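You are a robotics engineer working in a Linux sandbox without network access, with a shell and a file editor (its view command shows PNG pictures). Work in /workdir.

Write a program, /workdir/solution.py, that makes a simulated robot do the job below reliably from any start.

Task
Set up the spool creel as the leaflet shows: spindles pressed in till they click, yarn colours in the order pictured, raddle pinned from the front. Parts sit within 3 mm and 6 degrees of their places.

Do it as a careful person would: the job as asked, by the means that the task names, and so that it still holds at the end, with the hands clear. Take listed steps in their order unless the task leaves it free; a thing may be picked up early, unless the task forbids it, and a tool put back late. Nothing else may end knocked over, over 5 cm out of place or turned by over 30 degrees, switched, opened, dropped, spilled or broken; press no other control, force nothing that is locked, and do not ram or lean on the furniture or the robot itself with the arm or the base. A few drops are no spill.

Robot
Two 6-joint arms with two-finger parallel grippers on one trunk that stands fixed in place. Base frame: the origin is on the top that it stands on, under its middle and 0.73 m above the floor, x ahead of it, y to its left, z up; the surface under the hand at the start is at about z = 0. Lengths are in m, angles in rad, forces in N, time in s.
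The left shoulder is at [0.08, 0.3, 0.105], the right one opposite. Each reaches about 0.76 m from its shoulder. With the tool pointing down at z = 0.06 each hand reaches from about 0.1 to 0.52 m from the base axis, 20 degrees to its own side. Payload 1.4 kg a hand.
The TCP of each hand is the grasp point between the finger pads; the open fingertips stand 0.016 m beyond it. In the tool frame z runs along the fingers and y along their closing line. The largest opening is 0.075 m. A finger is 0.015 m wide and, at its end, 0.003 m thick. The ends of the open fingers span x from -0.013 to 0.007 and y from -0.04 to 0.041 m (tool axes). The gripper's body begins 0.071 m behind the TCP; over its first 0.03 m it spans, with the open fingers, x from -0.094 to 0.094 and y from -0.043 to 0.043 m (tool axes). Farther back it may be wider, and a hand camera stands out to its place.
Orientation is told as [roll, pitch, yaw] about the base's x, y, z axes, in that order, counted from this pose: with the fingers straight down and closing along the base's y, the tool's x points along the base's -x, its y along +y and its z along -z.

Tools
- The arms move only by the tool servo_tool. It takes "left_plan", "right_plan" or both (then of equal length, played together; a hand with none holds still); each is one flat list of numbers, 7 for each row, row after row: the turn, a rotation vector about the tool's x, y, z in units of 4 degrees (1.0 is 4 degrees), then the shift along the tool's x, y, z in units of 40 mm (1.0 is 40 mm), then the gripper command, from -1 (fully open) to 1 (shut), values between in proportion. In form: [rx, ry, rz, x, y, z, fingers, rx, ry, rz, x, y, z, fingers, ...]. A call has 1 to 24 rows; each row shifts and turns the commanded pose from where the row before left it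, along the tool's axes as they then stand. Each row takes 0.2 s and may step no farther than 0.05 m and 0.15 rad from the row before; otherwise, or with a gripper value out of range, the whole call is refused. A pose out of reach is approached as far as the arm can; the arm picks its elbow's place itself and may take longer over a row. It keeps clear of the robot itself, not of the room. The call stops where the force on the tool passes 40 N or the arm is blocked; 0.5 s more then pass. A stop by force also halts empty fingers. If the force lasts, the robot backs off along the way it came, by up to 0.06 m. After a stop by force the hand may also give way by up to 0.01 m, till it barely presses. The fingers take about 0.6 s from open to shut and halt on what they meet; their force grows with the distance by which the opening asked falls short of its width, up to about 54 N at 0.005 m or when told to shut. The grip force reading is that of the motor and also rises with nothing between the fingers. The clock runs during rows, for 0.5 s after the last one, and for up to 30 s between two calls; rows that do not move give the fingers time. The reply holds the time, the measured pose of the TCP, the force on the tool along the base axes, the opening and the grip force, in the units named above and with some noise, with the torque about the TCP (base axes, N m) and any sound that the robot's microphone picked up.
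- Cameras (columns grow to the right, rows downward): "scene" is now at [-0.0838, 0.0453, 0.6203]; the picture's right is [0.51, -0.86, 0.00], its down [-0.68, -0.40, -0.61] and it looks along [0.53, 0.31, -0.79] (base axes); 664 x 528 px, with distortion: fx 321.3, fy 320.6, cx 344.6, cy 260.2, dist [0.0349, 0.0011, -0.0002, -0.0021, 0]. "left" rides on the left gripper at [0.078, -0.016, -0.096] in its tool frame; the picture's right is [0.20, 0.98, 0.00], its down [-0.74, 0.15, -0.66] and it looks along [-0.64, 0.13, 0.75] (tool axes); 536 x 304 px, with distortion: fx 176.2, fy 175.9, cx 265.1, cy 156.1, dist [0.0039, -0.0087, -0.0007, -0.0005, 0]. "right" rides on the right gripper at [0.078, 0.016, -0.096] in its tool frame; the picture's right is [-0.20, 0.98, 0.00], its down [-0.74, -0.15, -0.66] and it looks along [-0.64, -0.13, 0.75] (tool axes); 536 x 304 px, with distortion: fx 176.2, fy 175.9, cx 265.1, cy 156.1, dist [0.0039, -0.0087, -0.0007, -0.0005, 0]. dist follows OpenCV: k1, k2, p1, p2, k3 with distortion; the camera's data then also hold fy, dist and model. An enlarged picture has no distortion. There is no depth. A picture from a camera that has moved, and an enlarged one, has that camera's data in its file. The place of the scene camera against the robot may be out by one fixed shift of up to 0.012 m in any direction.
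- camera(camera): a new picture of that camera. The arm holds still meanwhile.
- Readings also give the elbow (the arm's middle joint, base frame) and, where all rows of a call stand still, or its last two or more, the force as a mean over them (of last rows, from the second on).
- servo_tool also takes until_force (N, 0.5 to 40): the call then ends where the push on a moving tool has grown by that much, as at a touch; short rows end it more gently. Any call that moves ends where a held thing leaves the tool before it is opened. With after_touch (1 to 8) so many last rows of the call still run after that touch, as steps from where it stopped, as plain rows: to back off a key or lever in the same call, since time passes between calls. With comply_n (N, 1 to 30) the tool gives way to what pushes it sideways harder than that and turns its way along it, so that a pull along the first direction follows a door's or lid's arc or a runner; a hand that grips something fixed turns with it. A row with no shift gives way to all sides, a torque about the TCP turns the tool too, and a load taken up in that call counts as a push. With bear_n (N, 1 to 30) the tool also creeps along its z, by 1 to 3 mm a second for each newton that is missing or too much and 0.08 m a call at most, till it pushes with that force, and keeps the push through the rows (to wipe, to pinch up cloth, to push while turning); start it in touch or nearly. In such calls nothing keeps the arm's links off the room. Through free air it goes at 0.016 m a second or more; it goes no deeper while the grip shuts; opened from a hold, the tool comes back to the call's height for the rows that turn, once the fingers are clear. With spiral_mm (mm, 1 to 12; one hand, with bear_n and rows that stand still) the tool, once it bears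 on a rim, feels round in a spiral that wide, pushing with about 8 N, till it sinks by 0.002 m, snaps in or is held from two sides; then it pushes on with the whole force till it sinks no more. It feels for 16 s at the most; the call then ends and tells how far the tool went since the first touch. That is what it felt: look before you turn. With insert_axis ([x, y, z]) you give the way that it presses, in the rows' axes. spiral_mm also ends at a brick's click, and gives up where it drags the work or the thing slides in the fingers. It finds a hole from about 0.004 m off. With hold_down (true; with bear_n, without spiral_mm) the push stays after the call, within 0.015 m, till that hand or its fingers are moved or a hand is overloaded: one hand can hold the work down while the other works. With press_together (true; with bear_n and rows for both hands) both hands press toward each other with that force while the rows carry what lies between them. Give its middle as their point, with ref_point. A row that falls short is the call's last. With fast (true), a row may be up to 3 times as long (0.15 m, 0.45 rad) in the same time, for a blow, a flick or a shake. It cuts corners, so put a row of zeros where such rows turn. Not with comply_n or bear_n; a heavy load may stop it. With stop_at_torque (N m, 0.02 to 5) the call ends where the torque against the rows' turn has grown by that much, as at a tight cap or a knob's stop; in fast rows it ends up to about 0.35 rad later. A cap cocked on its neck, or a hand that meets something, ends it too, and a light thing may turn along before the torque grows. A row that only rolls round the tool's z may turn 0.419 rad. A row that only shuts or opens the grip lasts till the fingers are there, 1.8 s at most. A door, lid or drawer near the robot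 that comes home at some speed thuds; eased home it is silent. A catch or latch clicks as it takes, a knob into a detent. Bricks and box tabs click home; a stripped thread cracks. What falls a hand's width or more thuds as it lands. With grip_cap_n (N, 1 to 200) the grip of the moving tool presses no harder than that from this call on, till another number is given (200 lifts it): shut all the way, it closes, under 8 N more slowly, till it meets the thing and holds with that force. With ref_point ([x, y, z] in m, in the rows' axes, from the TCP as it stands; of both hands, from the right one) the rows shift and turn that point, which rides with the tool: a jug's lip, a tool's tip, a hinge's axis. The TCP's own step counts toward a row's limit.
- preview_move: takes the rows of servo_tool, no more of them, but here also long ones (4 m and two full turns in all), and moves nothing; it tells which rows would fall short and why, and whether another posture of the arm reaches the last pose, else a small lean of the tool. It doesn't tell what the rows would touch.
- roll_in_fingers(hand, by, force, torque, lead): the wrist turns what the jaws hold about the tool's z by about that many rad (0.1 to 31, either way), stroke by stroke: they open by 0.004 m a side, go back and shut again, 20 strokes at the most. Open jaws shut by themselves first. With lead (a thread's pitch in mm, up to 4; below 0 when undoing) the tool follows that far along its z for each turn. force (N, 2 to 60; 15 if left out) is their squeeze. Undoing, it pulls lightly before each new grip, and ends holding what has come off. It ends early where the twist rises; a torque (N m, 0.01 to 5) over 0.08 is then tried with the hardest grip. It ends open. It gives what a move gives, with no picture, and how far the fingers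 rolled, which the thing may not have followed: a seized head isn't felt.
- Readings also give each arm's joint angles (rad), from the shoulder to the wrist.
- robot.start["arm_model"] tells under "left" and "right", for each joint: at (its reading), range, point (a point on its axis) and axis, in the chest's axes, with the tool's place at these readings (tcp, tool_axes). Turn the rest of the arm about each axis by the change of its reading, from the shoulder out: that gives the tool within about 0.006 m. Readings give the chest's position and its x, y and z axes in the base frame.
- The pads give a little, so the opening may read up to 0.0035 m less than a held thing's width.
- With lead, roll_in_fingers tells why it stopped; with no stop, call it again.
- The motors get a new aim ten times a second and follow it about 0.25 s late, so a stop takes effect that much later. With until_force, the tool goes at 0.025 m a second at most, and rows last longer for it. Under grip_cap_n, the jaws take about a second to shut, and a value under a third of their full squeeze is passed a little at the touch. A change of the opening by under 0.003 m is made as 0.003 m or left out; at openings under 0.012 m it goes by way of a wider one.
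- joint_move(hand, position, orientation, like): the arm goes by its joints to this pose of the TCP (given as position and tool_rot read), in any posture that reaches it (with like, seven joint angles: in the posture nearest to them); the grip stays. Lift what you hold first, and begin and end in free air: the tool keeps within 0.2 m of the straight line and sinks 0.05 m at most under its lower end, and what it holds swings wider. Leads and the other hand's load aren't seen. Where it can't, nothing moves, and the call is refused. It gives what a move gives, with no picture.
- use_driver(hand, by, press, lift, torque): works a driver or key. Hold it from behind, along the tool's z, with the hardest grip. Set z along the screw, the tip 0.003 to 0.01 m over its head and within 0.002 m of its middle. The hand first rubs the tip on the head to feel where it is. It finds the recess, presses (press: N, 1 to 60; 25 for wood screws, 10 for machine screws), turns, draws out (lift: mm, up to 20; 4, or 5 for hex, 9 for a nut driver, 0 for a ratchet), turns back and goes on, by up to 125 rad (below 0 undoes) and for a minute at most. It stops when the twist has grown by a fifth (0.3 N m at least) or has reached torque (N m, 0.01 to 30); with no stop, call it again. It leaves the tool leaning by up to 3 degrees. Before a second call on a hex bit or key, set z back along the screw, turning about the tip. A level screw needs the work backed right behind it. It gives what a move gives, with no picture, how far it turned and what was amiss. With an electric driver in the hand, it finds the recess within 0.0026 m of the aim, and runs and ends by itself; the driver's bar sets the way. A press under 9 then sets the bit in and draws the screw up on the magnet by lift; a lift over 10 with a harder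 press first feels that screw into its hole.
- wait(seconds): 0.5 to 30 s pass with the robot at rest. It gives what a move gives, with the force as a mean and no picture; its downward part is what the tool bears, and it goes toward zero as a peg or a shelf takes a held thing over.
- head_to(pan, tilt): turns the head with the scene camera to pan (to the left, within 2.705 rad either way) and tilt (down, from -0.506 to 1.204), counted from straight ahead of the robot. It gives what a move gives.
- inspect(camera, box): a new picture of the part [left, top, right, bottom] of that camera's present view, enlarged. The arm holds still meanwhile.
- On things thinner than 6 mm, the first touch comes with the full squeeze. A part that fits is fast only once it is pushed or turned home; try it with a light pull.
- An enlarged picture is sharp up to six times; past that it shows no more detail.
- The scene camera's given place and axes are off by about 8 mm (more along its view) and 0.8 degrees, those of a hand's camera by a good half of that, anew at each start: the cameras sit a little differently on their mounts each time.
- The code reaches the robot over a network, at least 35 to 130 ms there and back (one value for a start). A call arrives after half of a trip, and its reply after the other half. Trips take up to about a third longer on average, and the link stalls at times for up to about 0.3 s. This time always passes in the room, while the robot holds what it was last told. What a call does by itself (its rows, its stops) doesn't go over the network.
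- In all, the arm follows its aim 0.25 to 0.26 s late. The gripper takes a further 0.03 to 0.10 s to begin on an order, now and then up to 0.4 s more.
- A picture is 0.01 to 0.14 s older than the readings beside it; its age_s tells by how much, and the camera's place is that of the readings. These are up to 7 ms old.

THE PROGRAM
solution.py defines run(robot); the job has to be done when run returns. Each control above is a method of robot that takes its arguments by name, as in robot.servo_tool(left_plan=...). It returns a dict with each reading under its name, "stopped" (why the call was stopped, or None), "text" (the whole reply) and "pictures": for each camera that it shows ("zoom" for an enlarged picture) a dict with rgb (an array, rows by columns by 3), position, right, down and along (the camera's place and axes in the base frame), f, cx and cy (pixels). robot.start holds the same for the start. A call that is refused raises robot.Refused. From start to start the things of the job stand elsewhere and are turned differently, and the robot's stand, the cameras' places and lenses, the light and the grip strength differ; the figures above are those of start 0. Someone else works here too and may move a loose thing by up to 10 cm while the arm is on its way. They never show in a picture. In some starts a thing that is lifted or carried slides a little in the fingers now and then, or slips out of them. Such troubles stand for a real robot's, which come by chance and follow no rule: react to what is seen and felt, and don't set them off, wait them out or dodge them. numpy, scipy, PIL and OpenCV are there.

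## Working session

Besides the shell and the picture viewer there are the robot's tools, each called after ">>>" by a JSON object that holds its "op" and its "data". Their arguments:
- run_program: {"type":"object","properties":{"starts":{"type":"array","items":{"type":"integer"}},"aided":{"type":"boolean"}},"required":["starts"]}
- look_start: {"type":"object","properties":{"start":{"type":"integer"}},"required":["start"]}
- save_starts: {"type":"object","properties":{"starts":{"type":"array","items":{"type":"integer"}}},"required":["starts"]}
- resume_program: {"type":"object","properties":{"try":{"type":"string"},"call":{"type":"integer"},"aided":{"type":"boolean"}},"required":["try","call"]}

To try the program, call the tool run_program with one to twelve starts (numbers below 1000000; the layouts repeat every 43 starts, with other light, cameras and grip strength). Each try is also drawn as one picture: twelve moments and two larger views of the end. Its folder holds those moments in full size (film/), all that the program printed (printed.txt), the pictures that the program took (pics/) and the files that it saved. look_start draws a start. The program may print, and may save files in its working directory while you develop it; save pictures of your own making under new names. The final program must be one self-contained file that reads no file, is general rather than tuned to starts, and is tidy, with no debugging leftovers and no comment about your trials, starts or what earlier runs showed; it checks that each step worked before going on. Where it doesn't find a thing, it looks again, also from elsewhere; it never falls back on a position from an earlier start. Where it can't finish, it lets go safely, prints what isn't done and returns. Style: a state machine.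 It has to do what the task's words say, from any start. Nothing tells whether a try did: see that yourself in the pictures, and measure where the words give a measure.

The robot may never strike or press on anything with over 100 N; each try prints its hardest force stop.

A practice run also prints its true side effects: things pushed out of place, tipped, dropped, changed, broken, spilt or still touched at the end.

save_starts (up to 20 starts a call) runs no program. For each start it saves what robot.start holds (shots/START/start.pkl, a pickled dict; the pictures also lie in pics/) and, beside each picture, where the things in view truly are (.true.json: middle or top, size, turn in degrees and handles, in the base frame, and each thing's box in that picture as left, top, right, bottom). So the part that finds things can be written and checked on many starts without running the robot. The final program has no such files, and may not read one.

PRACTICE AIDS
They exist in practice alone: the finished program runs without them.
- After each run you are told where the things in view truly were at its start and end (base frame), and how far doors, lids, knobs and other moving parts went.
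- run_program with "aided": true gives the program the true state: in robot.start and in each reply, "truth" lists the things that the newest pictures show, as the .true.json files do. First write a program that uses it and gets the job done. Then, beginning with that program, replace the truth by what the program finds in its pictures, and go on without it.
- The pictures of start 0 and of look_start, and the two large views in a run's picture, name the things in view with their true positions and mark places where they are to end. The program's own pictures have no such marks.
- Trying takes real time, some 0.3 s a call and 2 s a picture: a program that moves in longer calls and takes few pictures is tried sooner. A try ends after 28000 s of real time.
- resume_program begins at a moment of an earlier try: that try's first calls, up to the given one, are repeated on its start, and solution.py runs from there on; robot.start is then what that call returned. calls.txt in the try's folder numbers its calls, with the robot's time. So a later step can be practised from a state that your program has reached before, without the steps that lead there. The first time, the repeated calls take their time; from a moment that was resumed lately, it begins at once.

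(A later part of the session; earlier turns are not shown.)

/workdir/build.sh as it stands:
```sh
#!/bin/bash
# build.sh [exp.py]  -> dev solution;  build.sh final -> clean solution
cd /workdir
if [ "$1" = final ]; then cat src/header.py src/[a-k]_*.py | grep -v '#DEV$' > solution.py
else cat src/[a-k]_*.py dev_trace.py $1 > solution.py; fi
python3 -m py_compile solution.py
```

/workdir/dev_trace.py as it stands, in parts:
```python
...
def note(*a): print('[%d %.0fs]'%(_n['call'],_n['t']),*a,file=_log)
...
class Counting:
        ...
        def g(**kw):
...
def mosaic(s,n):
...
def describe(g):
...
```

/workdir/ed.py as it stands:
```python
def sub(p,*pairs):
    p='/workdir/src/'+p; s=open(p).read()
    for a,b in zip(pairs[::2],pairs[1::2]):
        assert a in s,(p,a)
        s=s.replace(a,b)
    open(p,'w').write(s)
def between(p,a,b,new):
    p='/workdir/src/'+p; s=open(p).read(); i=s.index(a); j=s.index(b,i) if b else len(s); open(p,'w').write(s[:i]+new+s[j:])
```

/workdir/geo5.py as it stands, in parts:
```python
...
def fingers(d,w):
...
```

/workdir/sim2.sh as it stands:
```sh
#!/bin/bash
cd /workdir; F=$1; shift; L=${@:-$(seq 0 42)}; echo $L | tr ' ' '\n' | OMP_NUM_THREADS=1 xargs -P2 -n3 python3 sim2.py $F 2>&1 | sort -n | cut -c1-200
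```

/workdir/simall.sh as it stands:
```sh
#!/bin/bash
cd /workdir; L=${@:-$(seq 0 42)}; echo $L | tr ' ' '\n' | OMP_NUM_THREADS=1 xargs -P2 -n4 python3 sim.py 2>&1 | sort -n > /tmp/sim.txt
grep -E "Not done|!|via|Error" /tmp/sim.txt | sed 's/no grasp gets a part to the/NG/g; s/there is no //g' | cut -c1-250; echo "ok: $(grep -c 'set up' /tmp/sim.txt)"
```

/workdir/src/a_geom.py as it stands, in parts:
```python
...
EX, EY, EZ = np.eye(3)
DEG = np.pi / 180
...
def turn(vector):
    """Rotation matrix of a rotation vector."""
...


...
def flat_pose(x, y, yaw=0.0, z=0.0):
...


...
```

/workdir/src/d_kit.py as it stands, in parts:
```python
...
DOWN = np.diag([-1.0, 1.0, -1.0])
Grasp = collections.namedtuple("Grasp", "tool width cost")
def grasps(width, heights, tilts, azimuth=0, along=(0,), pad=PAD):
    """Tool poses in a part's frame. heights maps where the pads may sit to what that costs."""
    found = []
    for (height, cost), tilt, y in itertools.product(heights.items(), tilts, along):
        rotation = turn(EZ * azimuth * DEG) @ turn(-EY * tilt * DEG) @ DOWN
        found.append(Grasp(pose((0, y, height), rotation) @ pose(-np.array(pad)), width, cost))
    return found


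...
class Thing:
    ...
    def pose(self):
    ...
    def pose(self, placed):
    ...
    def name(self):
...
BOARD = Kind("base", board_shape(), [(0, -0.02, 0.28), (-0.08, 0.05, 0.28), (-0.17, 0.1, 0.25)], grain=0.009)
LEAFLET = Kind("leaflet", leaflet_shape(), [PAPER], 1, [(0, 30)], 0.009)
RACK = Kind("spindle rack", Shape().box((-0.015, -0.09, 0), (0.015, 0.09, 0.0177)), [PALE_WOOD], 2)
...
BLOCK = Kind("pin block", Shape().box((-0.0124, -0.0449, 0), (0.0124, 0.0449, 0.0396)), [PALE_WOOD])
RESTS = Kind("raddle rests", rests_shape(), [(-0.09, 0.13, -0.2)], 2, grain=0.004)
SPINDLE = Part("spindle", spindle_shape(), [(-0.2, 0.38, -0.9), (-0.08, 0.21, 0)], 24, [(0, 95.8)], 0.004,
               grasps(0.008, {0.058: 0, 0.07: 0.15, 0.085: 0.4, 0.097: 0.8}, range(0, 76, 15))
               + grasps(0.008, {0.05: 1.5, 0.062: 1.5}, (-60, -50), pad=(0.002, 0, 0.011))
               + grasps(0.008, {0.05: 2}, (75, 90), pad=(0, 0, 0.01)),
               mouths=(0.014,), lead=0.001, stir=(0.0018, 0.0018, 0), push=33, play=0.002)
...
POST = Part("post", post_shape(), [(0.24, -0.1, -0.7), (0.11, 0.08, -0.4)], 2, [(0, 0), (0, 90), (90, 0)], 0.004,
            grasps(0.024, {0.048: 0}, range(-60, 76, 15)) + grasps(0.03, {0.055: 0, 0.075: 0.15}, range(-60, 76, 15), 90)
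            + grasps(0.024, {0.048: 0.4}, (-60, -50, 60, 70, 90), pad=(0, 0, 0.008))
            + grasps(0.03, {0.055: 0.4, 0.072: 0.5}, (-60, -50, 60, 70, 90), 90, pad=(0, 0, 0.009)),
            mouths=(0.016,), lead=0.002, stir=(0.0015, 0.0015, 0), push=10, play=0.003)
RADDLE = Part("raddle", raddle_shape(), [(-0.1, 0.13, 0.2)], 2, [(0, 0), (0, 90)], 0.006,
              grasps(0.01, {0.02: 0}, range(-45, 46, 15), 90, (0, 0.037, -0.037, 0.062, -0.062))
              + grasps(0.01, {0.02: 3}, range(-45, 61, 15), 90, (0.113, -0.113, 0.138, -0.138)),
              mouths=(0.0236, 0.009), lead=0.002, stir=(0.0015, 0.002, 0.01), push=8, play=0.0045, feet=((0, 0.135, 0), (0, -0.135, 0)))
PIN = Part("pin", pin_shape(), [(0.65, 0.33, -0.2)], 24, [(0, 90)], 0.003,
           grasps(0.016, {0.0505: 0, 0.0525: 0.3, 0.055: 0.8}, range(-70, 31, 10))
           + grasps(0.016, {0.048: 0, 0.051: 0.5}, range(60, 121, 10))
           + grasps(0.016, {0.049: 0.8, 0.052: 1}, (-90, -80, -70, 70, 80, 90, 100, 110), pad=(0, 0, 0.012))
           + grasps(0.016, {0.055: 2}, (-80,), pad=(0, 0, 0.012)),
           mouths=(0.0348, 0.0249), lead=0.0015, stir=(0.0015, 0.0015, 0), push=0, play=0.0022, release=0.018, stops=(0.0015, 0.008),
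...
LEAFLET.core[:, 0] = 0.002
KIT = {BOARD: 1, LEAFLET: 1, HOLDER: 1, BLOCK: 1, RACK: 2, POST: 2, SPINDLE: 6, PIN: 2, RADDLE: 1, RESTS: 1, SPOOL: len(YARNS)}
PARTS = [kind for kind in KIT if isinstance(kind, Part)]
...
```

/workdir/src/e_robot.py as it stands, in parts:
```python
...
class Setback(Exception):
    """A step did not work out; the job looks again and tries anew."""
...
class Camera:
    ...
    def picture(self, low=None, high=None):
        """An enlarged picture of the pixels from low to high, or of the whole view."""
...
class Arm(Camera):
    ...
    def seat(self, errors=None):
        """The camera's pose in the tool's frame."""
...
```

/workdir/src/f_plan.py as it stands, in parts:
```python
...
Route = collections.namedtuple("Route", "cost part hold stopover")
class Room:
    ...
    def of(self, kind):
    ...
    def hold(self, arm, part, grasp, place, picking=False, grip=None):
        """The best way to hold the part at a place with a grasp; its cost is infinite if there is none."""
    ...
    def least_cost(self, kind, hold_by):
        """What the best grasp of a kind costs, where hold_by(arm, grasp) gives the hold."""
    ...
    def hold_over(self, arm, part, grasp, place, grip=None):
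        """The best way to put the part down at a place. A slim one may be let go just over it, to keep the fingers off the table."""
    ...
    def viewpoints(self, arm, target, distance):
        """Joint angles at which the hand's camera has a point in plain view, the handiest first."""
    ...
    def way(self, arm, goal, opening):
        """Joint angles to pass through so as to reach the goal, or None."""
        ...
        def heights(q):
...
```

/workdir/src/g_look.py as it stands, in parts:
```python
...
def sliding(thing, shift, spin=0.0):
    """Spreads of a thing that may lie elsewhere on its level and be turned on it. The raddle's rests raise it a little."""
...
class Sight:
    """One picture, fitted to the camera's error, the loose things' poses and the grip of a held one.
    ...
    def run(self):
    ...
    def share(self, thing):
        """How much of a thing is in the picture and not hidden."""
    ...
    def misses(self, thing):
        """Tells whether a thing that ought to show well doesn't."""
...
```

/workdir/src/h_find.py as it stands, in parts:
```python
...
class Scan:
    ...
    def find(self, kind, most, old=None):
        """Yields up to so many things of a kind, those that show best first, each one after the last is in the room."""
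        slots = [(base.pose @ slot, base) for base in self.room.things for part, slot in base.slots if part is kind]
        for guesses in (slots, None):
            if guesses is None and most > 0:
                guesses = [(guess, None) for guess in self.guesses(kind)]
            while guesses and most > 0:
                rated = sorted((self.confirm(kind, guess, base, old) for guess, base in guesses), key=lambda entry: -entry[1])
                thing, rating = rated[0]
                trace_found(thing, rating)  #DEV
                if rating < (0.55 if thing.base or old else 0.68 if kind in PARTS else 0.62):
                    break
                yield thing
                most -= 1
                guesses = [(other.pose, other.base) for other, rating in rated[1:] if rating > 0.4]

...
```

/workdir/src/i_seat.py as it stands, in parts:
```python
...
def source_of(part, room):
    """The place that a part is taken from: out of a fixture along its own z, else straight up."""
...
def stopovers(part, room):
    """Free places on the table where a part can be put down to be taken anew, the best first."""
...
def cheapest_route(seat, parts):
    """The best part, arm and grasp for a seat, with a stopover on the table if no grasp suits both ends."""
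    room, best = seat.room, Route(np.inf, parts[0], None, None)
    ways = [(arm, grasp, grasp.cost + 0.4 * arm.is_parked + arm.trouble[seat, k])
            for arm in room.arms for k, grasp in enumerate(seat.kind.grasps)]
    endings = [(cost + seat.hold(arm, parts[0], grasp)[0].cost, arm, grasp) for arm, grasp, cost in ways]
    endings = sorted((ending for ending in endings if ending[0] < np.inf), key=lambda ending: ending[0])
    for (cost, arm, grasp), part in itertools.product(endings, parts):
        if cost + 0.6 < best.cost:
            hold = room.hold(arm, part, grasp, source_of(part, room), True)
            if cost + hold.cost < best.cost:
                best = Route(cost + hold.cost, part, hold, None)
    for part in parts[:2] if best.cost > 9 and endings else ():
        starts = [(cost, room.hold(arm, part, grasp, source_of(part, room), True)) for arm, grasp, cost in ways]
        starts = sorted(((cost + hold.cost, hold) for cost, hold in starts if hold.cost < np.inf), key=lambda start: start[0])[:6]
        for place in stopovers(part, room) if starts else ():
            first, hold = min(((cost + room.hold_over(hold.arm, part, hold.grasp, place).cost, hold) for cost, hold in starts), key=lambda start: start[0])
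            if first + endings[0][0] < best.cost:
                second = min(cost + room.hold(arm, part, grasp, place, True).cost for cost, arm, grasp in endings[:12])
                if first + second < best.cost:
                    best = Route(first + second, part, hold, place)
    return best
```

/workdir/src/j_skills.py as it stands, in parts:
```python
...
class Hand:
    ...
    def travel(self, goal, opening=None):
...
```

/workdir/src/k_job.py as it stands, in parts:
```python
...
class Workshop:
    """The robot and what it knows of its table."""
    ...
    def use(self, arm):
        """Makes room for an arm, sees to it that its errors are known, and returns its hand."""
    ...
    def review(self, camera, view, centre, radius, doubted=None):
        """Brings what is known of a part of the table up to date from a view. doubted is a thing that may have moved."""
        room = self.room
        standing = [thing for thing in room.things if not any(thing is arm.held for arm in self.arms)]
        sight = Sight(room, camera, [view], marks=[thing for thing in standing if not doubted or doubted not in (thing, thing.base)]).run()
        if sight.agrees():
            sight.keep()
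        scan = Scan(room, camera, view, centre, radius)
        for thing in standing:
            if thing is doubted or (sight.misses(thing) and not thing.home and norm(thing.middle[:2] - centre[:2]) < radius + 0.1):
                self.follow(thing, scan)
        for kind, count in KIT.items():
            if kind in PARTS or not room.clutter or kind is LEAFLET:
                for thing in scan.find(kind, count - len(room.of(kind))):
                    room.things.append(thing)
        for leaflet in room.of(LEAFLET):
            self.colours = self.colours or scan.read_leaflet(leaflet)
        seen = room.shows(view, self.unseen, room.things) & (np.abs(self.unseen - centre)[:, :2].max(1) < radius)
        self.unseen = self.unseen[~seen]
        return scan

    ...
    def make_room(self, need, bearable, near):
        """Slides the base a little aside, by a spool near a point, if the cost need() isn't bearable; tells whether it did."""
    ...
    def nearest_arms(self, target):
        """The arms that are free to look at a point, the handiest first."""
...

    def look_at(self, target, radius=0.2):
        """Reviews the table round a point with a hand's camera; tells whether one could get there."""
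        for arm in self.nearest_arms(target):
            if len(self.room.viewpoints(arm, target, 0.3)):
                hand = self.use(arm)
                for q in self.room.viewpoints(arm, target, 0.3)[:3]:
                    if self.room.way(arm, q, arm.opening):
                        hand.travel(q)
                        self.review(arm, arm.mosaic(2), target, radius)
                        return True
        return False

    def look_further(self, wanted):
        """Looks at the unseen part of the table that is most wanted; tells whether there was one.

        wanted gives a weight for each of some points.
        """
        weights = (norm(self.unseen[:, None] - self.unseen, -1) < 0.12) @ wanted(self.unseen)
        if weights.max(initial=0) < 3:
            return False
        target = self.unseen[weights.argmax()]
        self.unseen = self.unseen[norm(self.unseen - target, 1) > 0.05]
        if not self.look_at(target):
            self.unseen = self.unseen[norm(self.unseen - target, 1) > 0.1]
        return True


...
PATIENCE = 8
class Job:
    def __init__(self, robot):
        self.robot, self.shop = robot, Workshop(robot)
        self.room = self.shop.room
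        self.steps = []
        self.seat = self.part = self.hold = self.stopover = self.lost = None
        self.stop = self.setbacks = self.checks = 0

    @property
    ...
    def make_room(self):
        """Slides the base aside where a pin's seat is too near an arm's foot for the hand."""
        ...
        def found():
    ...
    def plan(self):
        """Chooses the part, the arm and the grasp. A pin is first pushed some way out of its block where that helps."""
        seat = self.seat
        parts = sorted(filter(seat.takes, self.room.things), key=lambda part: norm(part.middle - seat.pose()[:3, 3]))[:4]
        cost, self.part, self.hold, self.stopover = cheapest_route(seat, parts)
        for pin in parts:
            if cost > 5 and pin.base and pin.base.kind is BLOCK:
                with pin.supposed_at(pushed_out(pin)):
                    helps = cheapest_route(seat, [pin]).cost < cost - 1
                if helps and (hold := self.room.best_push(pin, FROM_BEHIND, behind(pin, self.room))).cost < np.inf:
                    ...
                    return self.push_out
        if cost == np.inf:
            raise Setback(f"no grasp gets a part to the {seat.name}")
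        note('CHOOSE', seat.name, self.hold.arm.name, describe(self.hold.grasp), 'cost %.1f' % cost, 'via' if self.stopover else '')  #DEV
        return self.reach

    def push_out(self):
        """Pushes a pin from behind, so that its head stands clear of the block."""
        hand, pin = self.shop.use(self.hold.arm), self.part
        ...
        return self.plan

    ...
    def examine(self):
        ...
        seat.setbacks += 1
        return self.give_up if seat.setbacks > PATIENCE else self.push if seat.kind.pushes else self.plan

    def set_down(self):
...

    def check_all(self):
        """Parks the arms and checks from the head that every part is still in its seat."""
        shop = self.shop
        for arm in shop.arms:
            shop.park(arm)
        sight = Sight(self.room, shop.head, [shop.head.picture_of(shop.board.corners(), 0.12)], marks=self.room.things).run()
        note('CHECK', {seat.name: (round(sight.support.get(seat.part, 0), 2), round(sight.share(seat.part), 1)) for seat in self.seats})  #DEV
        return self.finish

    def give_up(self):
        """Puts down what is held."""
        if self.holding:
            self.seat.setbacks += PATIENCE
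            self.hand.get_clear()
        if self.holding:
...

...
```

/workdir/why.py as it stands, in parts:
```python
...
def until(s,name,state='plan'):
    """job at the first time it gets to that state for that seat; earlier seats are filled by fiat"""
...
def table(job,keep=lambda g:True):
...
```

```bash
cd /workdir; PYTHONPATH=. python3 - <<'E'
from ed import *
sub('d_kit.py','''    for (height, cost), tilt, y in itertools.product(heights.items(), tilts, along):
        rotation = turn(EZ * azimuth * DEG) @ turn(-EY * tilt * DEG) @ DOWN
        found.append(Grasp(pose((0, y, height), rotation) @ pose(-np.array(pad)), width, cost))
''','''    for (height, cost), tilt, aside in itertools.product(heights.items(), tilts, along):
        at = flat_pose(0, 0, azimuth * DEG) @ pose((aside, 0, height), turn(-EY * tilt * DEG) @ DOWN)
        found.append(Grasp(at @ pose(-np.array(pad)), width, cost))
''','''(-60, -50, 60, 70, 90), 90, pad=(0, 0, 0.009)),
''','''(-60, -50, 60, 70, 90), 90, pad=(0, 0, 0.009))
            + grasps(0.03, {0.08: 1}, range(-30, 46, 15), 90, pad=(0, 0, 0.009))
            + grasps(0.024, {0.077: 2}, range(-15, 46, 15), 0, (0.01, -0.01), pad=(0, 0, 0.009))
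            + grasps(0.024, {0.028: 1.5}, (-90, 90, 105), pad=(0, 0, 0.009))
            + grasps(0.03, {0.028: 1.5, 0.042: 1}, (-90, 90, 105), 90, pad=(0, 0, 0.009)),
''')
sub('k_job.py','''        if cost == np.inf:
            raise Setback(f"no grasp gets a part to the {seat.name}")
''','''        if cost == np.inf:
            return self.free_part
''','''    def push_out(self):
        """Pushes a pin from behind''','''    def free_part(self):
        """Slides the base aside where the part lies too near it for the fingers."""
        room, part = self.room, self.part

        def need():
            return room.least_cost(part.kind, lambda arm, grasp: room.hold(arm, part, grasp, source_of(part, room), True))

        if part.base or not self.shop.make_room(need, 7.5, part.middle):
            raise Setback(f"no grasp gets a part to the {self.seat.name}")
        self.seat.setbacks += 1
        return self.choose

    def push_out(self):
        """Pushes a pin from behind''')
E
./build.sh; time ./sim2.sh -x 2 15 36 17 5 39 28 32 41 42; cat sim2.py
```

```text
2 9s FAIL !(free_part: NG right post)x5
5 3s FAIL !(free_part: NG left post)x5
15 18s FAIL Lpost:r-0/3.7via shift by red:r60/3.9via10,17:20.0>3.3 !(free_part: NG right post)x4
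17 24s OK push-out:r-90/2.8viax2 Lpin:r-70/6.7
28 10s OK raddle:l-0/11.3via
32 9s OK raddle:l-0/10.8via
36 12s FAIL !(free_part: NG right post)x5
39 7s OK 
41 18s OK raddle:r15/10.3via push-out:r-90/2.9via Lpin:l-70/7.4
42 22s OK raddle:r-0/9.9via push-out:r-90/2.8viax2 Lpin:l-80/7.1
"""planner only, from the posts on: python3 sim2.py S..."""
exec(open('/workdir/why.py').read())
PATIENCE=4
for s in [int(a) for a in sys.argv[1:] if a[0]!='-']:
    LOG.clear(); t0=time.time(); job=until(s,'left pin' if '-p' in sys.argv else 'left post'); out=io.StringIO()
    with contextlib.redirect_stdout(out): job.run(job.choose)
    bad=[l for l in LOG if '!' in l or 'via' in l or 'push' in l or float(l.split('/')[1])>6] if '-a' not in sys.argv else LOG
    print(s,'%.0fs'%(time.time()-t0),'OK' if 'set up' in out.getvalue() else 'FAIL',' '.join(k+('x%d'%n if n>1 else '') for k,n in collections.Counter(bad).items()).replace('no grasp gets a part to the','NG'),flush=True)
real	1m12.189s
user	2m12.614s
sys	0m0.414s
```

```bash
cd /workdir; cat > /tmp/w3.py <<'E'
import sys
S0=int(sys.argv[1]); sys.argv=['x']
exec(open('/workdir/why.py').read())
job=until(S0,'left post'); room=job.room
for seat in job.steps[2]:
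  E=sorted([(round(g.cost+seat.hold(a,room.of(POST)[0],g)[0].cost,1),a.name[0],describe(g),a,g) for a in room.arms for g in POST.grasps],key=lambda e:e[0]); E=[e for e in E if e[0]<np.inf]
  print(seat.name,len(E),[(k,float(e[0]),e[1],e[2][:13]) for k,e in enumerate(E) if abs(float(e[2].split()[1]))>=60][:8])
for p in room.of(POST):
    ok=sorted([(round(h.cost+g.cost,1),a.name[0],describe(g),h) for a in room.arms for g in POST.grasps if (h:=room.hold(a,p,g,source_of(p,room),True)).cost<np.inf],key=lambda e:e[0])
    if len(ok)>12: continue
    print('post',(p.middle*1000).round(),[(float(o[0]),o[1],o[2]) for o in ok])
    n=0
    for pl in stopovers(p,room):
        c=min([room.hold_over(o[3].arm,p,o[3].grasp,pl).cost for o in ok],default=np.inf)
        if c<np.inf:
            sec=sorted((round(e[0]+room.hold(e[3],p,e[4],pl,True).cost,1),k) for k,e in enumerate(E))[0]
            n+=1
            if n<6 or sec[0]<np.inf and n<25: print('   ',(pl.pose[:3,3]*1000).round(),pl.pose[:3,2].round(1),'%.1f'%c,sec)
    print(n)
E
for s in 2 5 36; do python3 /tmp/w3.py $s; done
```

```text
left post 20 [(11, 2.4, 'r', 'tilt 60 w30 a'), (12, 2.6, 'r', 'tilt 60 w30 a')]
right post 58 [(2, 1.2, 'r', 'tilt 60 w30 a'), (14, 1.5, 'r', 'tilt 60 w30 a'), (21, 1.8, 'l', 'tilt 60 w30 a'), (22, 1.8, 'r', 'tilt 60 w24 a'), (23, 1.8, 'r', 'tilt 60 w30 a'), (27, 2.1, 'l', 'tilt 60 w30 a'), (31, 2.2, 'r', 'tilt 60 w24 a'), (35, 2.3, 'r', 'tilt 60 w30 a')]
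post [331.  10.  15.] [(3.4, 'r', 'tilt 105 w24 at [-7.  0. 29.]'), (3.5, 'l', 'tilt -90 w24 at [ 6.  0. 25.]'), (3.6, 'l', 'tilt 105 w24 at [-7.  0. 29.]'), (5.0, 'r', 'tilt 90 w24 at [-6.  0. 31.]'), (5.1, 'l', 'tilt 90 w24 at [-6.  0. 31.]')]
    [160. -33.  15.] [0. 1. 0.] 1.6 (np.float64(inf), 0)
    [160.  53.  15.] [-0. -1.  0.] 1.6 (np.float64(4.9), 40)
    [297. 460.  15.] [1. 0. 0.] 1.6 (np.float64(inf), 0)
    [383. 460.  15.] [-1.  0.  0.] 1.6 (np.float64(inf), 0)
    [333. 469.  15.] [0.9 0.5 0. ] 1.6 (np.float64(inf), 0)
    [181.  47.  15.] [-0.5 -0.9  0. ] 1.7 (np.float64(4.9), 40)
40
left post 0 []
right post 45 [(0, 1.1, 'r', 'tilt 60 w30 a'), (8, 1.4, 'r', 'tilt 60 w30 a'), (13, 1.6, 'r', 'tilt 60 w30 a'), (21, 2.1, 'r', 'tilt 60 w30 a'), (43, 5.5, 'r', 'tilt 70 w30 a')]
post [ 13. 162.  43.] [(4.8, 'r', 'tilt 45 w24 at [ 8.  0. 83.]'), (5.1, 'r', 'tilt 30 w24 at [-10.   0.  84.]'), (5.2, 'r', 'tilt 30 w24 at [10.  0. 84.]'), (5.3, 'l', 'tilt -15 w24 at [14.  0. 82.]'), (5.3, 'l', 'tilt -0 w24 at [13.  0. 83.]'), (5.3, 'r', 'tilt -15 w24 at [14.  0. 82.]'), (5.6, 'l', 'tilt -0 w24 at [-7.  0. 83.]'), (6.6, 'r', 'tilt 45 w24 at [-12.   0.  83.]'), (6.7, 'l', 'tilt -15 w24 at [-6.  0. 82.]'), (7.2, 'r', 'tilt -15 w24 at [-6.  0. 82.]')]
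    [340. 490.   0.] [0. 0. 1.] 1.0 (np.float64(2.0), 3)
    [340. 490.   0.] [0. 0. 1.] 1.0 (np.float64(2.0), 3)
    [340. 490.   0.] [0. 0. 1.] 1.0 (np.float64(2.0), 3)
    [340. 490.   0.] [0. 0. 1.] 1.0 (np.float64(2.0), 3)
    [340. 490.   0.] [0. 0. 1.] 1.1 (np.float64(2.1), 10)
    [340. 490.   0.] [0. 0. 1.] 1.0 (np.float64(2.1), 3)
    [130. 640.   0.] [0. 0. 1.] 1.1 (np.float64(2.0), 3)
    [130. 640.   0.] [0. 0. 1.] 1.1 (np.float64(2.0), 3)
    [ 430. -230.    0.] [0. 0. 1.] 1.1 (np.float64(1.8), 1)
    [130. 670.   0.] [0. 0. 1.] 1.1 (np.float64(2.1), 10)
    [ 430. -230.    0.] [0. 0. 1.] 0.6 (np.float64(2.1), 4)
    [ 430. -230.    0.] [0. 0. 1.] 0.6 (np.float64(2.1), 4)
    [ 430. -230.    0.] [0. 0. 1.] 0.8 (np.float64(1.9), 1)
    [130. 640.   0.] [0. 0. 1.] 1.1 (np.float64(2.1), 3)
    [ 430. -230.    0.] [0. 0. 1.] 0.7 (np.float64(2.0), 1)
    [ 460. -230.    0.] [0. 0. 1.] 1.0 (np.float64(1.9), 1)
    [130. 640.   0.] [0. 0. 1.] 1.1 (np.float64(2.0), 3)
    [340. 640.   0.] [0. 0. 1.] 1.4 (np.float64(2.1), 10)
18
left post 33 [(9, 1.5, 'l', 'tilt 60 w24 a'), (12, 1.7, 'l', 'tilt 60 w24 a'), (32, 5.6, 'l', 'tilt 60 w30 a')]
right post 32 [(1, 1.1, 'r', 'tilt 60 w30 a'), (4, 1.5, 'r', 'tilt 60 w30 a'), (8, 1.7, 'r', 'tilt 60 w30 a'), (13, 2.1, 'r', 'tilt 60 w30 a'), (31, 5.4, 'r', 'tilt 70 w30 a')]
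post [141.  39.  12.] [(3.3, 'r', 'tilt -90 w30 at [ 0.  6. 39.]'), (3.7, 'l', 'tilt -90 w30 at [ 0.  6. 39.]'), (3.8, 'r', 'tilt -90 w30 at [ 0.  6. 25.]'), (4.0, 'l', 'tilt 105 w30 at [-0. -7. 43.]'), (4.2, 'l', 'tilt -90 w30 at [ 0.  6. 25.]'), (4.5, 'l', 'tilt 105 w30 at [-0. -7. 29.]')]
    [160.  53.  12.] [ 0. -1.  0.] 2.3 (np.float64(inf), 0)
    [160. -33.  12.] [0. 1. 0.] 2.3 (np.float64(inf), 0)
    [181. -27.  12.] [-0.5  0.9  0. ] 2.3 (np.float64(inf), 0)
    [139.  47.  12.] [ 0.5 -0.9  0. ] 2.4 (np.float64(inf), 0)
    [139. -27.  12.] [0.5 0.9 0. ] 2.4 (np.float64(inf), 0)
    [ 117. -140.   12.] [ 1. -0.  0.] 3.1 (np.float64(9.3), 31)
    [123. -59.  12.] [ 0.9 -0.5  0. ] 2.5 (np.float64(9.4), 31)
    [ 93. 151.  12.] [ 0.9 -0.5  0. ] 2.8 (np.float64(9.6), 31)
42
```

```bash
cd /workdir; PYTHONPATH=. python3 - <<'E'
from ed import *
sub('d_kit.py','''            + grasps(0.03, {0.08: 1},''','''            + grasps(0.024, {0.048: 0.8}, (50, 60, 70), pad=(-0.004, 0, 0.012))
            + grasps(0.03, {0.055: 0.8, 0.07: 0.9}, (50, 60, 70), 90, pad=(-0.004, 0, 0.012))
            + grasps(0.03, {0.08: 1},''')
sub('i_seat.py','''            if first + endings[0][0] < best.cost:
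                second = min(cost + room.hold(arm, part, grasp, place, True).cost for cost, arm, grasp in endings[:12])
                if first + second < best.cost:
                    best = Route(first + second, part, hold, place)
''','''            for cost, arm, grasp in endings[:40]:
                if first + cost + 0.6 < best.cost:
                    total = first + cost + room.hold(arm, part, grasp, place, True).cost
                    best = Route(total, part, hold, place) if total < best.cost else best
''')
E
./build.sh; time ./sim2.sh -x 2 15 36 17 39 28 32 41 42
```

```text
2 12s FAIL !(free_part: NG right post)x5
15 85s OK Lpost:r-0/3.7via shift by red:r60/3.9via10,17:20.0>3.3 Rpost:r90/11.4via push-out:r-90/2.8viax2 Rpin:l110/13.5via shift by green:l45/5.3via20,0:20.0>3.7 Rpin:l-90/12.8via Rpin:l90/6.3
17 25s OK push-out:r-90/2.8viax2 Lpin:r-70/6.7
28 10s OK raddle:l-0/11.3via
32 9s OK raddle:l-0/10.8via
36 11s OK Rpost:r-90/10.6via
39 7s OK 
41 18s OK raddle:r15/10.3via push-out:r-90/2.9via Lpin:l-70/7.4
42 21s OK raddle:r-0/9.9via push-out:r-90/2.8viax2 Lpin:l-80/7.1
real	1m48.959s
user	3m17.697s
sys	0m0.266s
```

```bash
cd /workdir; python3 /tmp/w3.py 2 & python3 sim2.py -v -x 15 2>&1 | grep -E "CHOOSE|SETB|PUSH"; wait
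```

```text
left post 21 [(11, 2.4, 'r', 'tilt 60 w30 a'), (12, 2.6, 'r', 'tilt 60 w30 a'), (20, 4.8, 'r', 'tilt 60 w30 a')]
right post 68 [(2, 1.2, 'r', 'tilt 60 w30 a'), (14, 1.5, 'r', 'tilt 60 w30 a'), (21, 1.8, 'l', 'tilt 60 w30 a'), (22, 1.8, 'r', 'tilt 60 w24 a'), (23, 1.8, 'r', 'tilt 60 w30 a'), (26, 1.9, 'r', 'tilt 60 w30 a'), (30, 2.1, 'l', 'tilt 60 w30 a'), (34, 2.2, 'r', 'tilt 60 w24 a')]
post [331.  10.  15.] [(3.4, 'r', 'tilt 105 w24 at [-7.  0. 29.]'), (3.5, 'l', 'tilt -90 w24 at [ 6.  0. 25.]'), (3.6, 'l', 'tilt 105 w24 at [-7.  0. 29.]'), (5.0, 'r', 'tilt 90 w24 at [-6.  0. 31.]'), (5.1, 'l', 'tilt 90 w24 at [-6.  0. 31.]')]
    [160. -33.  15.] [0. 1. 0.] 1.6 (np.float64(inf), 0)
    [160.  53.  15.] [-0. -1.  0.] 1.6 (np.float64(4.9), 49)
    [297. 460.  15.] [1. 0. 0.] 1.6 (np.float64(inf), 0)
    [383. 460.  15.] [-1.  0.  0.] 1.6 (np.float64(inf), 0)
    [333. 469.  15.] [0.9 0.5 0. ] 1.6 (np.float64(inf), 0)
    [181.  47.  15.] [-0.5 -0.9  0. ] 1.7 (np.float64(4.9), 49)
40
CHOOSE left post right tilt -0 w24 at [ 0.  0. 48.] cost 3.7 via
CHOOSE left post left tilt 15 w24 at [ 0.  0. 48.] cost 2.1 
CHOOSE shift by red spool right tilt 60 w44 at [ 0.  0. 52.] cost 3.9 via10,17:20.0>3.3
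CHOOSE right post right tilt 90 w30 at [-0. -6. 45.] cost 11.4 via
CHOOSE right post right tilt 60 w30 at [-0. -8. 74.] cost 5.2 
CHOOSE raddle right tilt 30 w10 at [ -0. -62.  20.] cost 2.7 
CHOOSE push-out right tilt -90 w0 at [  7.   0. -10.] cost 2.8 via
CHOOSE left pin right tilt -70 w16 at [ 9.  0. 52.] cost 6.0 
CHOOSE push-out right tilt -90 w0 at [  7.   0. -10.] cost 2.8 via
CHOOSE right pin left tilt 110 w16 at [ 0.  0. 51.] cost 13.5 via
CHOOSE shift by green spool left tilt 45 w44 at [ 0.  0. 52.] cost 5.3 via20,0:20.0>3.7
CHOOSE right pin left tilt -90 w16 at [ 9.  0. 46.] cost 12.8 via
CHOOSE right pin left tilt 90 w16 at [-9.  0. 55.] cost 6.3 
```

```bash
cd /workdir; sed -i 's/for cost, arm, grasp in endings\[:40\]:/for cost, arm, grasp in endings:/' src/i_seat.py; ./build.sh; cat > /tmp/w4.py <<'E'
import sys
sys.argv=['x']
exec(open('/workdir/why.py').read())
job=until(15,'left post'); room=job.room
mr=Workshop.make_room
def mr2(s,need,b,near):
    print('need',need(),[(p.middle*1000).round() for p in room.of(PIN)], [(p.middle*1000).round() for p in room.of(POST)+room.of(RADDLE)+room.of(BOARD)]); 
    if job.seat.name=='right pin' and need()>7:
        table(job,lambda g:True) if need()>15 else 0; raise SystemExit
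    return mr(s,need,b,near)
Workshop.make_room=mr2
job.run(job.choose)
E
python3 /tmp/w4.py | cut -c1-150 | head -70
```

```text
need 20 [array([ 246., -243.,   27.]), array([ 246., -297.,   27.])] [array([246., 245.,  51.]), array([318., -83.,  12.]), array([458., 110.,  26.]),
need 3.6129625972092034 [array([ 246., -243.,   27.]), array([ 246., -297.,   27.])] [array([254., 259.,  51.]), array([254., -11.,  51.]), array([254
need 3.200250968553065 [array([249., 259.,  81.]), array([ 246., -297.,   27.])] [array([254., 259.,  51.]), array([254., -11.,  51.]), array([254., 1
need 3.200250968553065 [array([249., 259.,  81.]), array([160., -20.,   8.])] [array([254., 259.,  51.]), array([254., -11.,  51.]), array([254., 124.
need 20 [array([249., 259.,  81.]), array([160., -20.,   8.])] [array([254., 259.,  51.]), array([254., -11.,  51.]), array([254., 124.,  85.]), array
parts [array([160., -20.,   8.])] seat [274. -11.  81.]
l tilt -70 w16 at [ 0.  0. 50.] | laden post 4.4 | raddle -10.2
l tilt -60 w16 at [ 0.  0. 50.] | laden table/self 1.7 | table/self -15.1
l tilt -50 w16 at [ 0.  0. 50.] | laden table/self -0.7 | post -19.4
l tilt -40 w16 at [ 0.  0. 50.] | laden table/self -9.4 | laden base -31.5
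l tilt -30 w16 at [ 0.  0. 50.] | table/self -17.8 | j3 -0.09
l tilt -20 w16 at [ 0.  0. 50.] | laden table/self -12.1 | j3 -0.19
l tilt -10 w16 at [ 0.  0. 50.] | j3 -0.18 | j3 -0.23
l tilt -0 w16 at [ 0.  0. 50.] | j3 -0.35 | j3 -0.40
l tilt 10 w16 at [ 0.  0. 50.] | table/self -57.4 | j3 -0.20
l tilt 20 w16 at [ 0.  0. 50.] | laden table/self -50.7 | table/self -59.0
l tilt 30 w16 at [ 0.  0. 50.] | laden table/self -40.7 | laden table/self -49.4
l tilt -70 w16 at [ 0.  0. 52.] | laden post 5.8 | raddle -9.8
l tilt -60 w16 at [ 0.  0. 52.] | laden table/self -0.1 | table/self -15.1
l tilt -50 w16 at [ 0.  0. 52.] | laden table/self -2.3 | post -20.6
l tilt -40 w16 at [ 0.  0. 52.] | laden table/self -9.8 | laden base -31.5
l tilt -30 w16 at [ 0.  0. 52.] | table/self -18.0 | j3 -0.10
l tilt -20 w16 at [ 0.  0. 52.] | laden table/self -12.1 | j3 -0.19
l tilt -10 w16 at [ 0.  0. 52.] | j3 -0.19 | j3 -0.24
l tilt -0 w16 at [ 0.  0. 52.] | j3 -0.36 | j3 -0.40
l tilt 10 w16 at [ 0.  0. 52.] | table/self -57.0 | j3 -0.21
l tilt 20 w16 at [ 0.  0. 52.] | laden table/self -51.6 | table/self -59.3
l tilt 30 w16 at [ 0.  0. 52.] | laden table/self -41.7 | laden table/self -49.4
l tilt -70 w16 at [ 0.  0. 55.] | laden post 7.9 | laden raddle -10.1
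l tilt -60 w16 at [ 0.  0. 55.] | laden table/self -2.3 | raddle -16.3
l tilt -50 w16 at [ 0.  0. 55.] | laden table/self -4.3 | post -22.5
l tilt -40 w16 at [ 0.  0. 55.] | laden table/self -11.9 | laden base -31.5
l tilt -30 w16 at [ 0.  0. 55.] | table/self -20.2 | j3 -0.11
l tilt -20 w16 at [ 0.  0. 55.] | laden table/self -12.1 | j3 -0.19
l tilt -10 w16 at [ 0.  0. 55.] | j3 -0.21 | j3 -0.24
l tilt -0 w16 at [ 0.  0. 55.] | j3 -0.36 | j3 -0.41
l tilt 10 w16 at [ 0.  0. 55.] | table/self -56.2 | j3 -0.22
l tilt 20 w16 at [ 0.  0. 55.] | laden table/self -52.6 | table/self -59.8
l tilt 30 w16 at [ 0.  0. 55.] | laden table/self -42.0 | laden table/self -49.4
l tilt 60 w16 at [ 0.  0. 48.] | laden post 7.0 | laden base -28.3
l tilt 70 w16 at [ 0.  0. 48.] | laden post 8.1 | base -21.6
l tilt 80 w16 at [ 0.  0. 48.] | laden post 9.5 | table/self -15.7
l tilt 90 w16 at [ 0.  0. 48.] | laden post 11.2 | table/self -13.0
l tilt 100 w16 at [ 0.  0. 48.] | j5 0.02 | table/self -10.7
l tilt 110 w16 at [ 0.  0. 48.] | j3 -0.10 | table/self -11.5
l tilt 120 w16 at [ 0.  0. 48.] | j3 -0.26 | table/self -7.4
l tilt 60 w16 at [ 0.  0. 51.] | laden post 10.0 | laden base -28.3
l tilt 70 w16 at [ 0.  0. 51.] | laden post 11.1 | base -21.6
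l tilt 80 w16 at [ 0.  0. 51.] | laden post 12.5 | base -17.8
l tilt 90 w16 at [ 0.  0. 51.] | laden post 14.2 | table/self -13.0
l tilt 100 w16 at [ 0.  0. 51.] | j5 0.03 | table/self -10.7
l tilt 110 w16 at [ 0.  0. 51.] | j3 -0.09 | table/self -11.5
l tilt 120 w16 at [ 0.  0. 51.] | j3 -0.25 | table/self -7.4
l tilt -90 w16 at [ 9.  0. 46.] | laden post -1.6 | laden raddle 0.3
l tilt -80 w16 at [ 9.  0. 48.] | laden post 2.8 | table/self -1.6
l tilt -70 w16 at [ 9.  0. 49.] | laden post 6.9 | laden raddle -6.4
l tilt 70 w16 at [-7.  0. 55.] | laden post 15.0 | laden raddle -19.6
l tilt 80 w16 at [-8.  0. 54.] | laden post 15.1 | laden raddle -16.1
l tilt 90 w16 at [-9.  0. 52.] | laden post 15.3 | table/self -8.9
l tilt 100 w16 at [-9.  0. 50.] | j3 0.00 | table/self -5.9
l tilt 110 w16 at [-9.  0. 49.] | j3 -0.14 | table/self -2.3
l tilt -90 w16 at [ 9.  0. 49.] | laden post 1.2 | laden raddle -0.5
l tilt -80 w16 at [ 9.  0. 51.] | laden post 5.1 | table/self -1.6
l tilt -70 w16 at [ 9.  0. 52.] | laden post 9.4 | laden raddle -4.9
l tilt 70 w16 at [-7.  0. 58.] | laden post 18.0 | raddle -20.3
l tilt 80 w16 at [-8.  0. 57.] | laden post 18.1 | laden raddle -18.0
l tilt 90 w16 at [-9.  0. 55.] | laden post 18.2 | table/self -8.9
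l tilt 100 w16 at [-9.  0. 53.] | j3 0.01 | table/self -5.9
l tilt 110 w16 at [-9.  0. 52.] | j3 -0.13 | table/self -2.3
l tilt -80 w16 at [ 9.  0. 54.] | laden post 7.7 | laden raddle -3.2
```

```bash
cd /workdir; python3 t_mos.py -v 043_start57 | head -12 & ./sim2.sh -x 2; wait; grep -ah CHECK runs/04[23]*/out.txt | cut -c1-700 | head -12; python3 -c "
import cv2,glob,numpy as np
a=cv2.imread(sorted(glob.glob('runs/043_start57/mos*.png'))[0]); print(a.shape)
cv2.imwrite('view/a.png',a[250:1050,800:1900])"
```

```text
2 21s OK Rpost:l105/10.7via push-out:l-90/3.0via Lpin:l-70/6.7
FOUND base 0.96 [323. 353.  12.] yaw 0  
FOUND leaflet 0.82 [606. 264. 125.] yaw -5  
FOUND post holder 0.98 [257.  95.   9.] yaw 0  
FOUND pin block 1.05 [265. -28.  20.] yaw 0  
FOUND spindle rack 1.15 [447.  52.   9.] yaw 0  
FOUND spindle rack 0.63 [496. 352.   9.] yaw -180  
   found? post 0.10 [253.  66.  45.] yaw 1  in post holder
FOUND post 0.88 [324. 106.  43.] yaw 35  
FOUND post 0.87 [327.  17.  43.] yaw 147  
FOUND spindle 0.88 [448. -18.  57.] yaw 0  in spindle rack
FOUND spindle 0.88 [447.  53.  57.] yaw 0  in spindle rack
FOUND spindle 0.84 [448. 123.  57.] yaw 0  in spindle rack
[319 436s] CHECK {'left post': (0.23, 0.7), 'right post': (0.61, 0.8), 'raddle': (0.38, 1.0), 'left pin': (0.44, 0.7), 'right pin': (0.43, 0.6)}
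[321 426s] CHECK {'left post': (0.22, 0.7), 'right post': (0.29, 0.8), 'raddle': (0.37, 1.0), 'left pin': (0.35, 0.7), 'right pin': (0.27, 0.7)}
[303 420s] CHECK {'left post': (0.34, 0.7), 'right post': (0.41, 0.8), 'raddle': (0.29, 1.0), 'left pin': (0.26, 0.6), 'right pin': (0.28, 0.7)}
(1572, 1992, 3)
```

View /workdir/view/a.png

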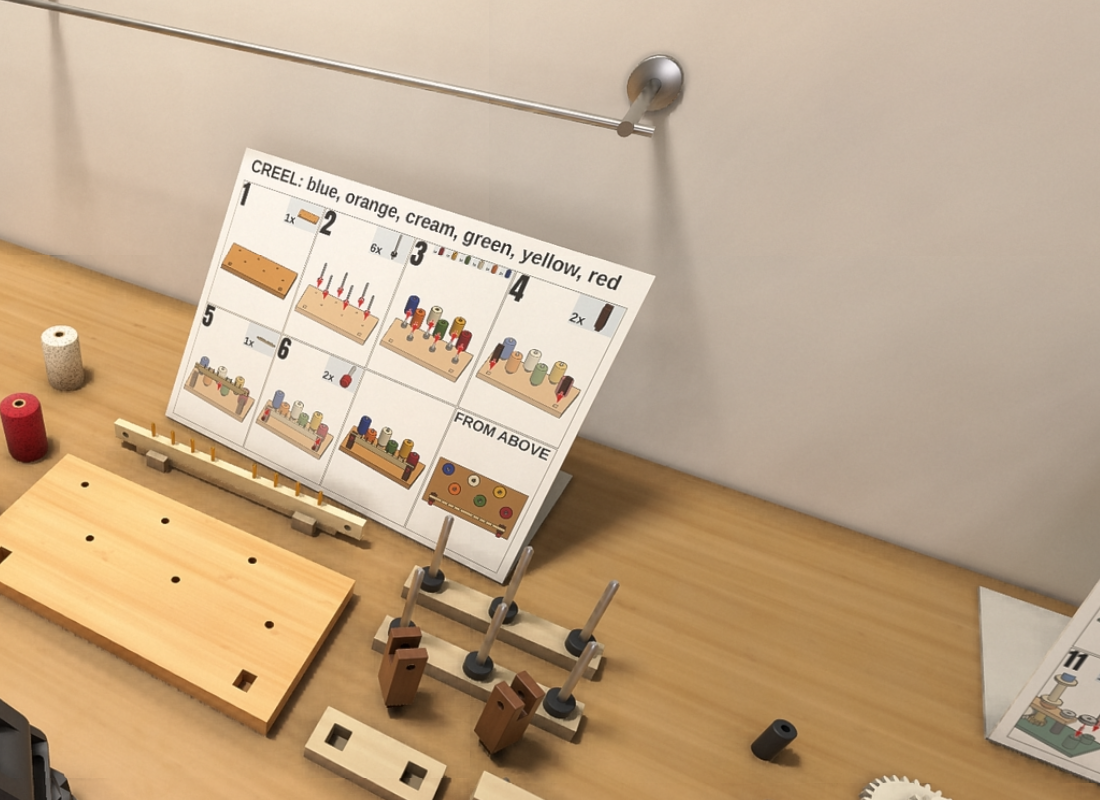

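```bash
cd /workdir; head -20 src/a_geom.py; cat dev_trace.py; PYTHONPATH=. python3 - <<'E'
from ed import *
sub('d_kit.py','HOLDER: 1, BLOCK: 1, RACK: 2, POST: 2, SPINDLE: 6,','HOLDER: 1, POST: 2, BLOCK: 1, RACK: 2, SPINDLE: 6,')
sub('h_find.py','0.68 if kind in PARTS else 0.62','0.68 if kind in PARTS or kind.slots else 0.62')
sub('k_job.py','            if kind in PARTS or not room.clutter or kind is LEAFLET:\n','            if kind is not RESTS or not room.clutter:\n')
between('k_job.py','    def look_at(self','    def look_further(','''    def face(self, target):
        """Points a hand's camera at a point; returns that arm, or None if none can get there."""
        for arm in self.nearest_arms(target):
            if len(self.room.viewpoints(arm, target, 0.3)):
                hand = self.use(arm)
                for q in self.room.viewpoints(arm, target, 0.3)[:3]:
                    if self.room.way(arm, q, arm.opening):
                        hand.travel(q)
                        return arm
        return None

    def look_at(self, target, radius=0.2):
        """Reviews the table round a point with a hand's camera; tells whether one could get there."""
        arm = self.face(target)
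        if arm:
            self.review(arm, arm.mosaic(2), target, radius)
        return arm is not None

''')
between('k_job.py','    def check_all(self','    def give_up(','''    def check_all(self):
        """Looks over the whole creel; a part that doesn't show in its seat is examined anew."""
        board, parts = self.shop.board, [seat.part for seat in self.seats]
        arm = self.shop.face(board.middle + EZ * 0.04)
        if not arm or self.checked:
            return self.finish
        self.checked = True
        sight = Sight(self.room, arm, [arm.picture()], {board: sliding(board, 0.002, 0.016)}, marks=self.room.things).run()
        note('CHECK', {seat.name: (round(sight.support.get(seat.part, 0), 2), round(sight.share(seat.part), 1)) for seat in self.seats})  #DEV
        for part in parts:
            part.home = not sight.misses(part)
        return self.finish if all(part.home for part in parts) else self.choose

''')
sub('k_job.py','''        arm = self.shop.face(board.middle + EZ * 0.04)
        if not arm or self.checked:
''','''        arm = None if self.checked else self.shop.face(board.middle + EZ * 0.04)
        if not arm:
''','        self.stop = self.setbacks = self.checks = 0\n','        self.stop, self.setbacks, self.checked = 0, 0, False\n',
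'''        return self.give_up if seat.setbacks > PATIENCE else self.push if seat.kind.pushes else self.plan
''','''        if seat.setbacks > PATIENCE or any(seat in other.under and other.part for other in self.seats):
            return self.give_up
        return self.push if seat.kind.pushes else self.plan
''')
E
```

```text
import collections
import contextlib
import functools
import itertools

import cv2
import numpy as np
from scipy import ndimage
from scipy.spatial.transform import Rotation

EX, EY, EZ = np.eye(3)
DEG = np.pi / 180


# ----------------------------------------------------------------------------------------------
# Poses (4 x 4 matrices) and shapes
# ----------------------------------------------------------------------------------------------

def turn(vector):
    """Rotation matrix of a rotation vector."""
import sys, os, time, pickle, resource
_t0=time.time()
np.set_printoptions(precision=2,suppress=True,linewidth=200)
_log=open('out.txt','w',buffering=1); _n={'pic':0,'call':0,'t':0}
def note(*a): print('[%d %.0fs]'%(_n['call'],_n['t']),*a,file=_log)
def trace_call(arm,path,options,reply):
    _n['t']=reply['t']
    e=gap(tool_pose(path[-1]),arm.read)
    extra={k:v for k,v in reply.items() if not k.startswith(('left_','right_','chest','head')) and k not in('t','text','pictures','stopped','truth') and 'allow' not in k and 'stops' not in k}
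    if options or reply['stopped'] or extra or VERBOSE:
        note('  ',arm.name[0],len(path),'rows',{k:v for k,v in options.items() if k!='insert_axis'} or '','err',e[:3]*1000,((path[-1]-arm.q)*1000).round().astype(int),'F',arm.force,'w %.1f'%(arm.opening*1000),'g',reply[arm.name+'_grasp_force'],(reply['stopped'] or '')[:90].replace('stopped in row','').replace('; the commanded pose is',''),list(extra.values()) or '')
def trace_sight(s,reach):
    if not s.marks and len(s.views)==1: return
    ims=[]
    for v in s.views:
        k=1.5 if v.size[0]<700 else 1; im=cv2.resize(v.rgb,None,fx=k,fy=k,interpolation=cv2.INTER_CUBIC); ims.append(im)
        for view,shape,P,h in s.scene(s.fit.x):
            if view is not v: continue
            pts,_=visible_edges(view,shape,P,h,600)
            for u in view.pixels(apply(P,pts)): cv2.circle(im,tuple((((u+.5)*k-.5)*16).astype(int).tolist()),12,(0,255,255),-1,cv2.LINE_AA,4)
    im=np.hstack(ims); v=s.view
    _n['pic']+=1; cv2.putText(im,str(_n['pic']),(4,18),0,0.6,(255,0,255),2); cv2.imwrite('fit%03d.jpg'%_n['pic'],im[:,:,::-1],[1,85])
    x=np.zeros(len(s.used)); x[s.used]=s.fit.x; x=x.reshape(-1,6)*np.r_[[1000]*3,[1/DEG]*3]
    note('   pic',_n['pic'],s.camera.name[0],'f%d r%d'%(v.f,reach),' '.join('%s %.2f/%d'%(t.kind.name.split()[-1],s.support[t],s.count[t]) for t in s.things if s.count[t]),'|',' '.join(str(r.round(1)) for r in x))
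class Counting:
    def __init__(s,r): s._r=r; s.start=r.start; s.Refused=r.Refused
    def __getattr__(s,k):
        f=getattr(s._r,k)
        def g(**kw):
            _n['call']+=1; r=f(**kw); trace_truth(r); return r
        return g
VERBOSE=False
_truth={}
def trace_truth(r):
    T=r.get('truth'); T=T.get('things',T) if isinstance(T,dict) else T
    for t in T or ():
        key=(t['name'],tuple(t['centre']),t.get('yaw'),t.get('tilt'))
        if key not in _truth and _n['call']>1: note('   true',t['name'].replace(' warp',''),(np.array(t['centre'])*1000).round(1),t.get('yaw'),t.get('tilt'))
        _truth[key]=1
_mosaic=Camera.mosaic
def mosaic(s,n):
    v=_mosaic(s,n); cv2.imwrite('mos%04d.png'%_n['call'],v.rgb[:,:,::-1])
    pickle.dump((s.name,v.f,v.centre,v.eye),open('mos%04d.pkl'%_n['call'],'wb'))
    if JOB: save_job(JOB[0],JOB[0].survey,'mj')
    return v
Camera.mosaic=mosaic; JOB=[]
START=int(os.getcwd().split('start')[-1].split('_')[0]) if 'start' in os.getcwd() else 0

def trace_found(t,q): note('FOUND' if q>0.62 else '   found?',t.name,'%.2f'%q,(t.middle*1000).round(),'yaw %.0f'%(yaw_of(t.pose)/DEG),'lying'*bool(abs(t.pose[2,2])<.5),'in '+t.base.name if t.base else '')
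def describe(g):
    z=g.tool[:3,2]; ax=g.tool[:3,0]
    return 'tilt %.0f w%.0f at %s'%(np.degrees(np.arctan2(-g.tool[2,0],-g.tool[2,2])),g.width*1000,(apply(g.tool,PAD)*1000).round())
def _named(): return {id(v):k for k,v in globals().items() if isinstance(v,(Kind,type))}
def save_job(job,state,tag='ck'):
    names=_named()
    class P(pickle.Pickler):
        def persistent_id(s,o): return 'ROBOT' if o is job.robot else names.get(id(o))
    with open(tag+'%04d.pkl'%_n['call'],'wb') as f: P(f).dump((job,state.__name__,dict(_n)))
def load_job(path,robot):
    class U(pickle.Unpickler):
        def persistent_load(s,k): return robot if k=='ROBOT' else globals()[k]
    return U(open(path,'rb')).load()
STOP=lambda job,state: False
class Stop(BaseException): pass
def trace_state(job,state):
    note('STATE',state.__name__,'cpu %.0f wall %.0f mem %.0f'%(time.process_time(),time.time()-_t0,resource.getrusage(0).ru_maxrss/1024))
    if state.__name__ in('choose','recover','insert','carry'): save_job(job,state)
    if STOP(job,state): raise Stop()
RESUME=None; PREPARE=lambda job: None
def run(robot):
    robot=Counting(robot)
    if RESUME:
        import glob
        job,name,n=load_job(glob.glob('/workdir/runs/%s*/ck%04d.pkl'%RESUME)[0],robot); _n['call']=n['call']; state=getattr(job,name)
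        if job.hold: job.hold=job.hold._replace(grasp=min(job.part.kind.grasps,key=lambda g:np.abs(g.tool-job.hold.grasp.tool).sum()))
        PREPARE(job)
    else: job=Job(robot); state=job.survey
    JOB.append(job)
    try: job.run(state)
    except Stop: print('stopped for practice')
    except Exception:
        import traceback; note(traceback.format_exc()); print(traceback.format_exc()[-1500:])
def trace_check(hand,seat,views):
    if JOB and seat.kind is PIN:
        JOB[0].dbg=(hand,seat,[(v.rgb,v.f,v.centre,v.eye) for v in views]); save_job(JOB[0],JOB[0].survey,'cs'); del JOB[0].dbg
```

```bash
cd /workdir; cat > src/header.py <<'E'
"""Sets up the spool creel as its leaflet shows: spindles, spools, posts, raddle, pins.

The head's camera finds the kit by fitting the edges of known shapes to its picture, and reads the
yarn colours off the leaflet. For each part, the arm and the grasp are planned against all that was
found. The hand's camera then guides the fingers onto the part and the part into its seat, and checks
that it is home. Every picture also corrects how far the soft arms lie from their readings.

The job itself is the state machine at the end of this file.
"""
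E
./build.sh final && wc solution.py && ./build.sh && ./simall.sh 0 6 && python3 t_mos.py 043_start57
```

```text
  2527  15601 130837 solution.py
6 68s sim841 The creel is set up. shift by orange:l45/6.1via35,20:20.0>4.3 push-out:l-90/3.0via Lpin:l-70/6.2 push-out:r-90/2.8via Rpin:r-80/6.9
ok: 2
043_start57 60s FALSE spindle [495 337   9] | missing spindle rack, spindle, spindle, spindle
```

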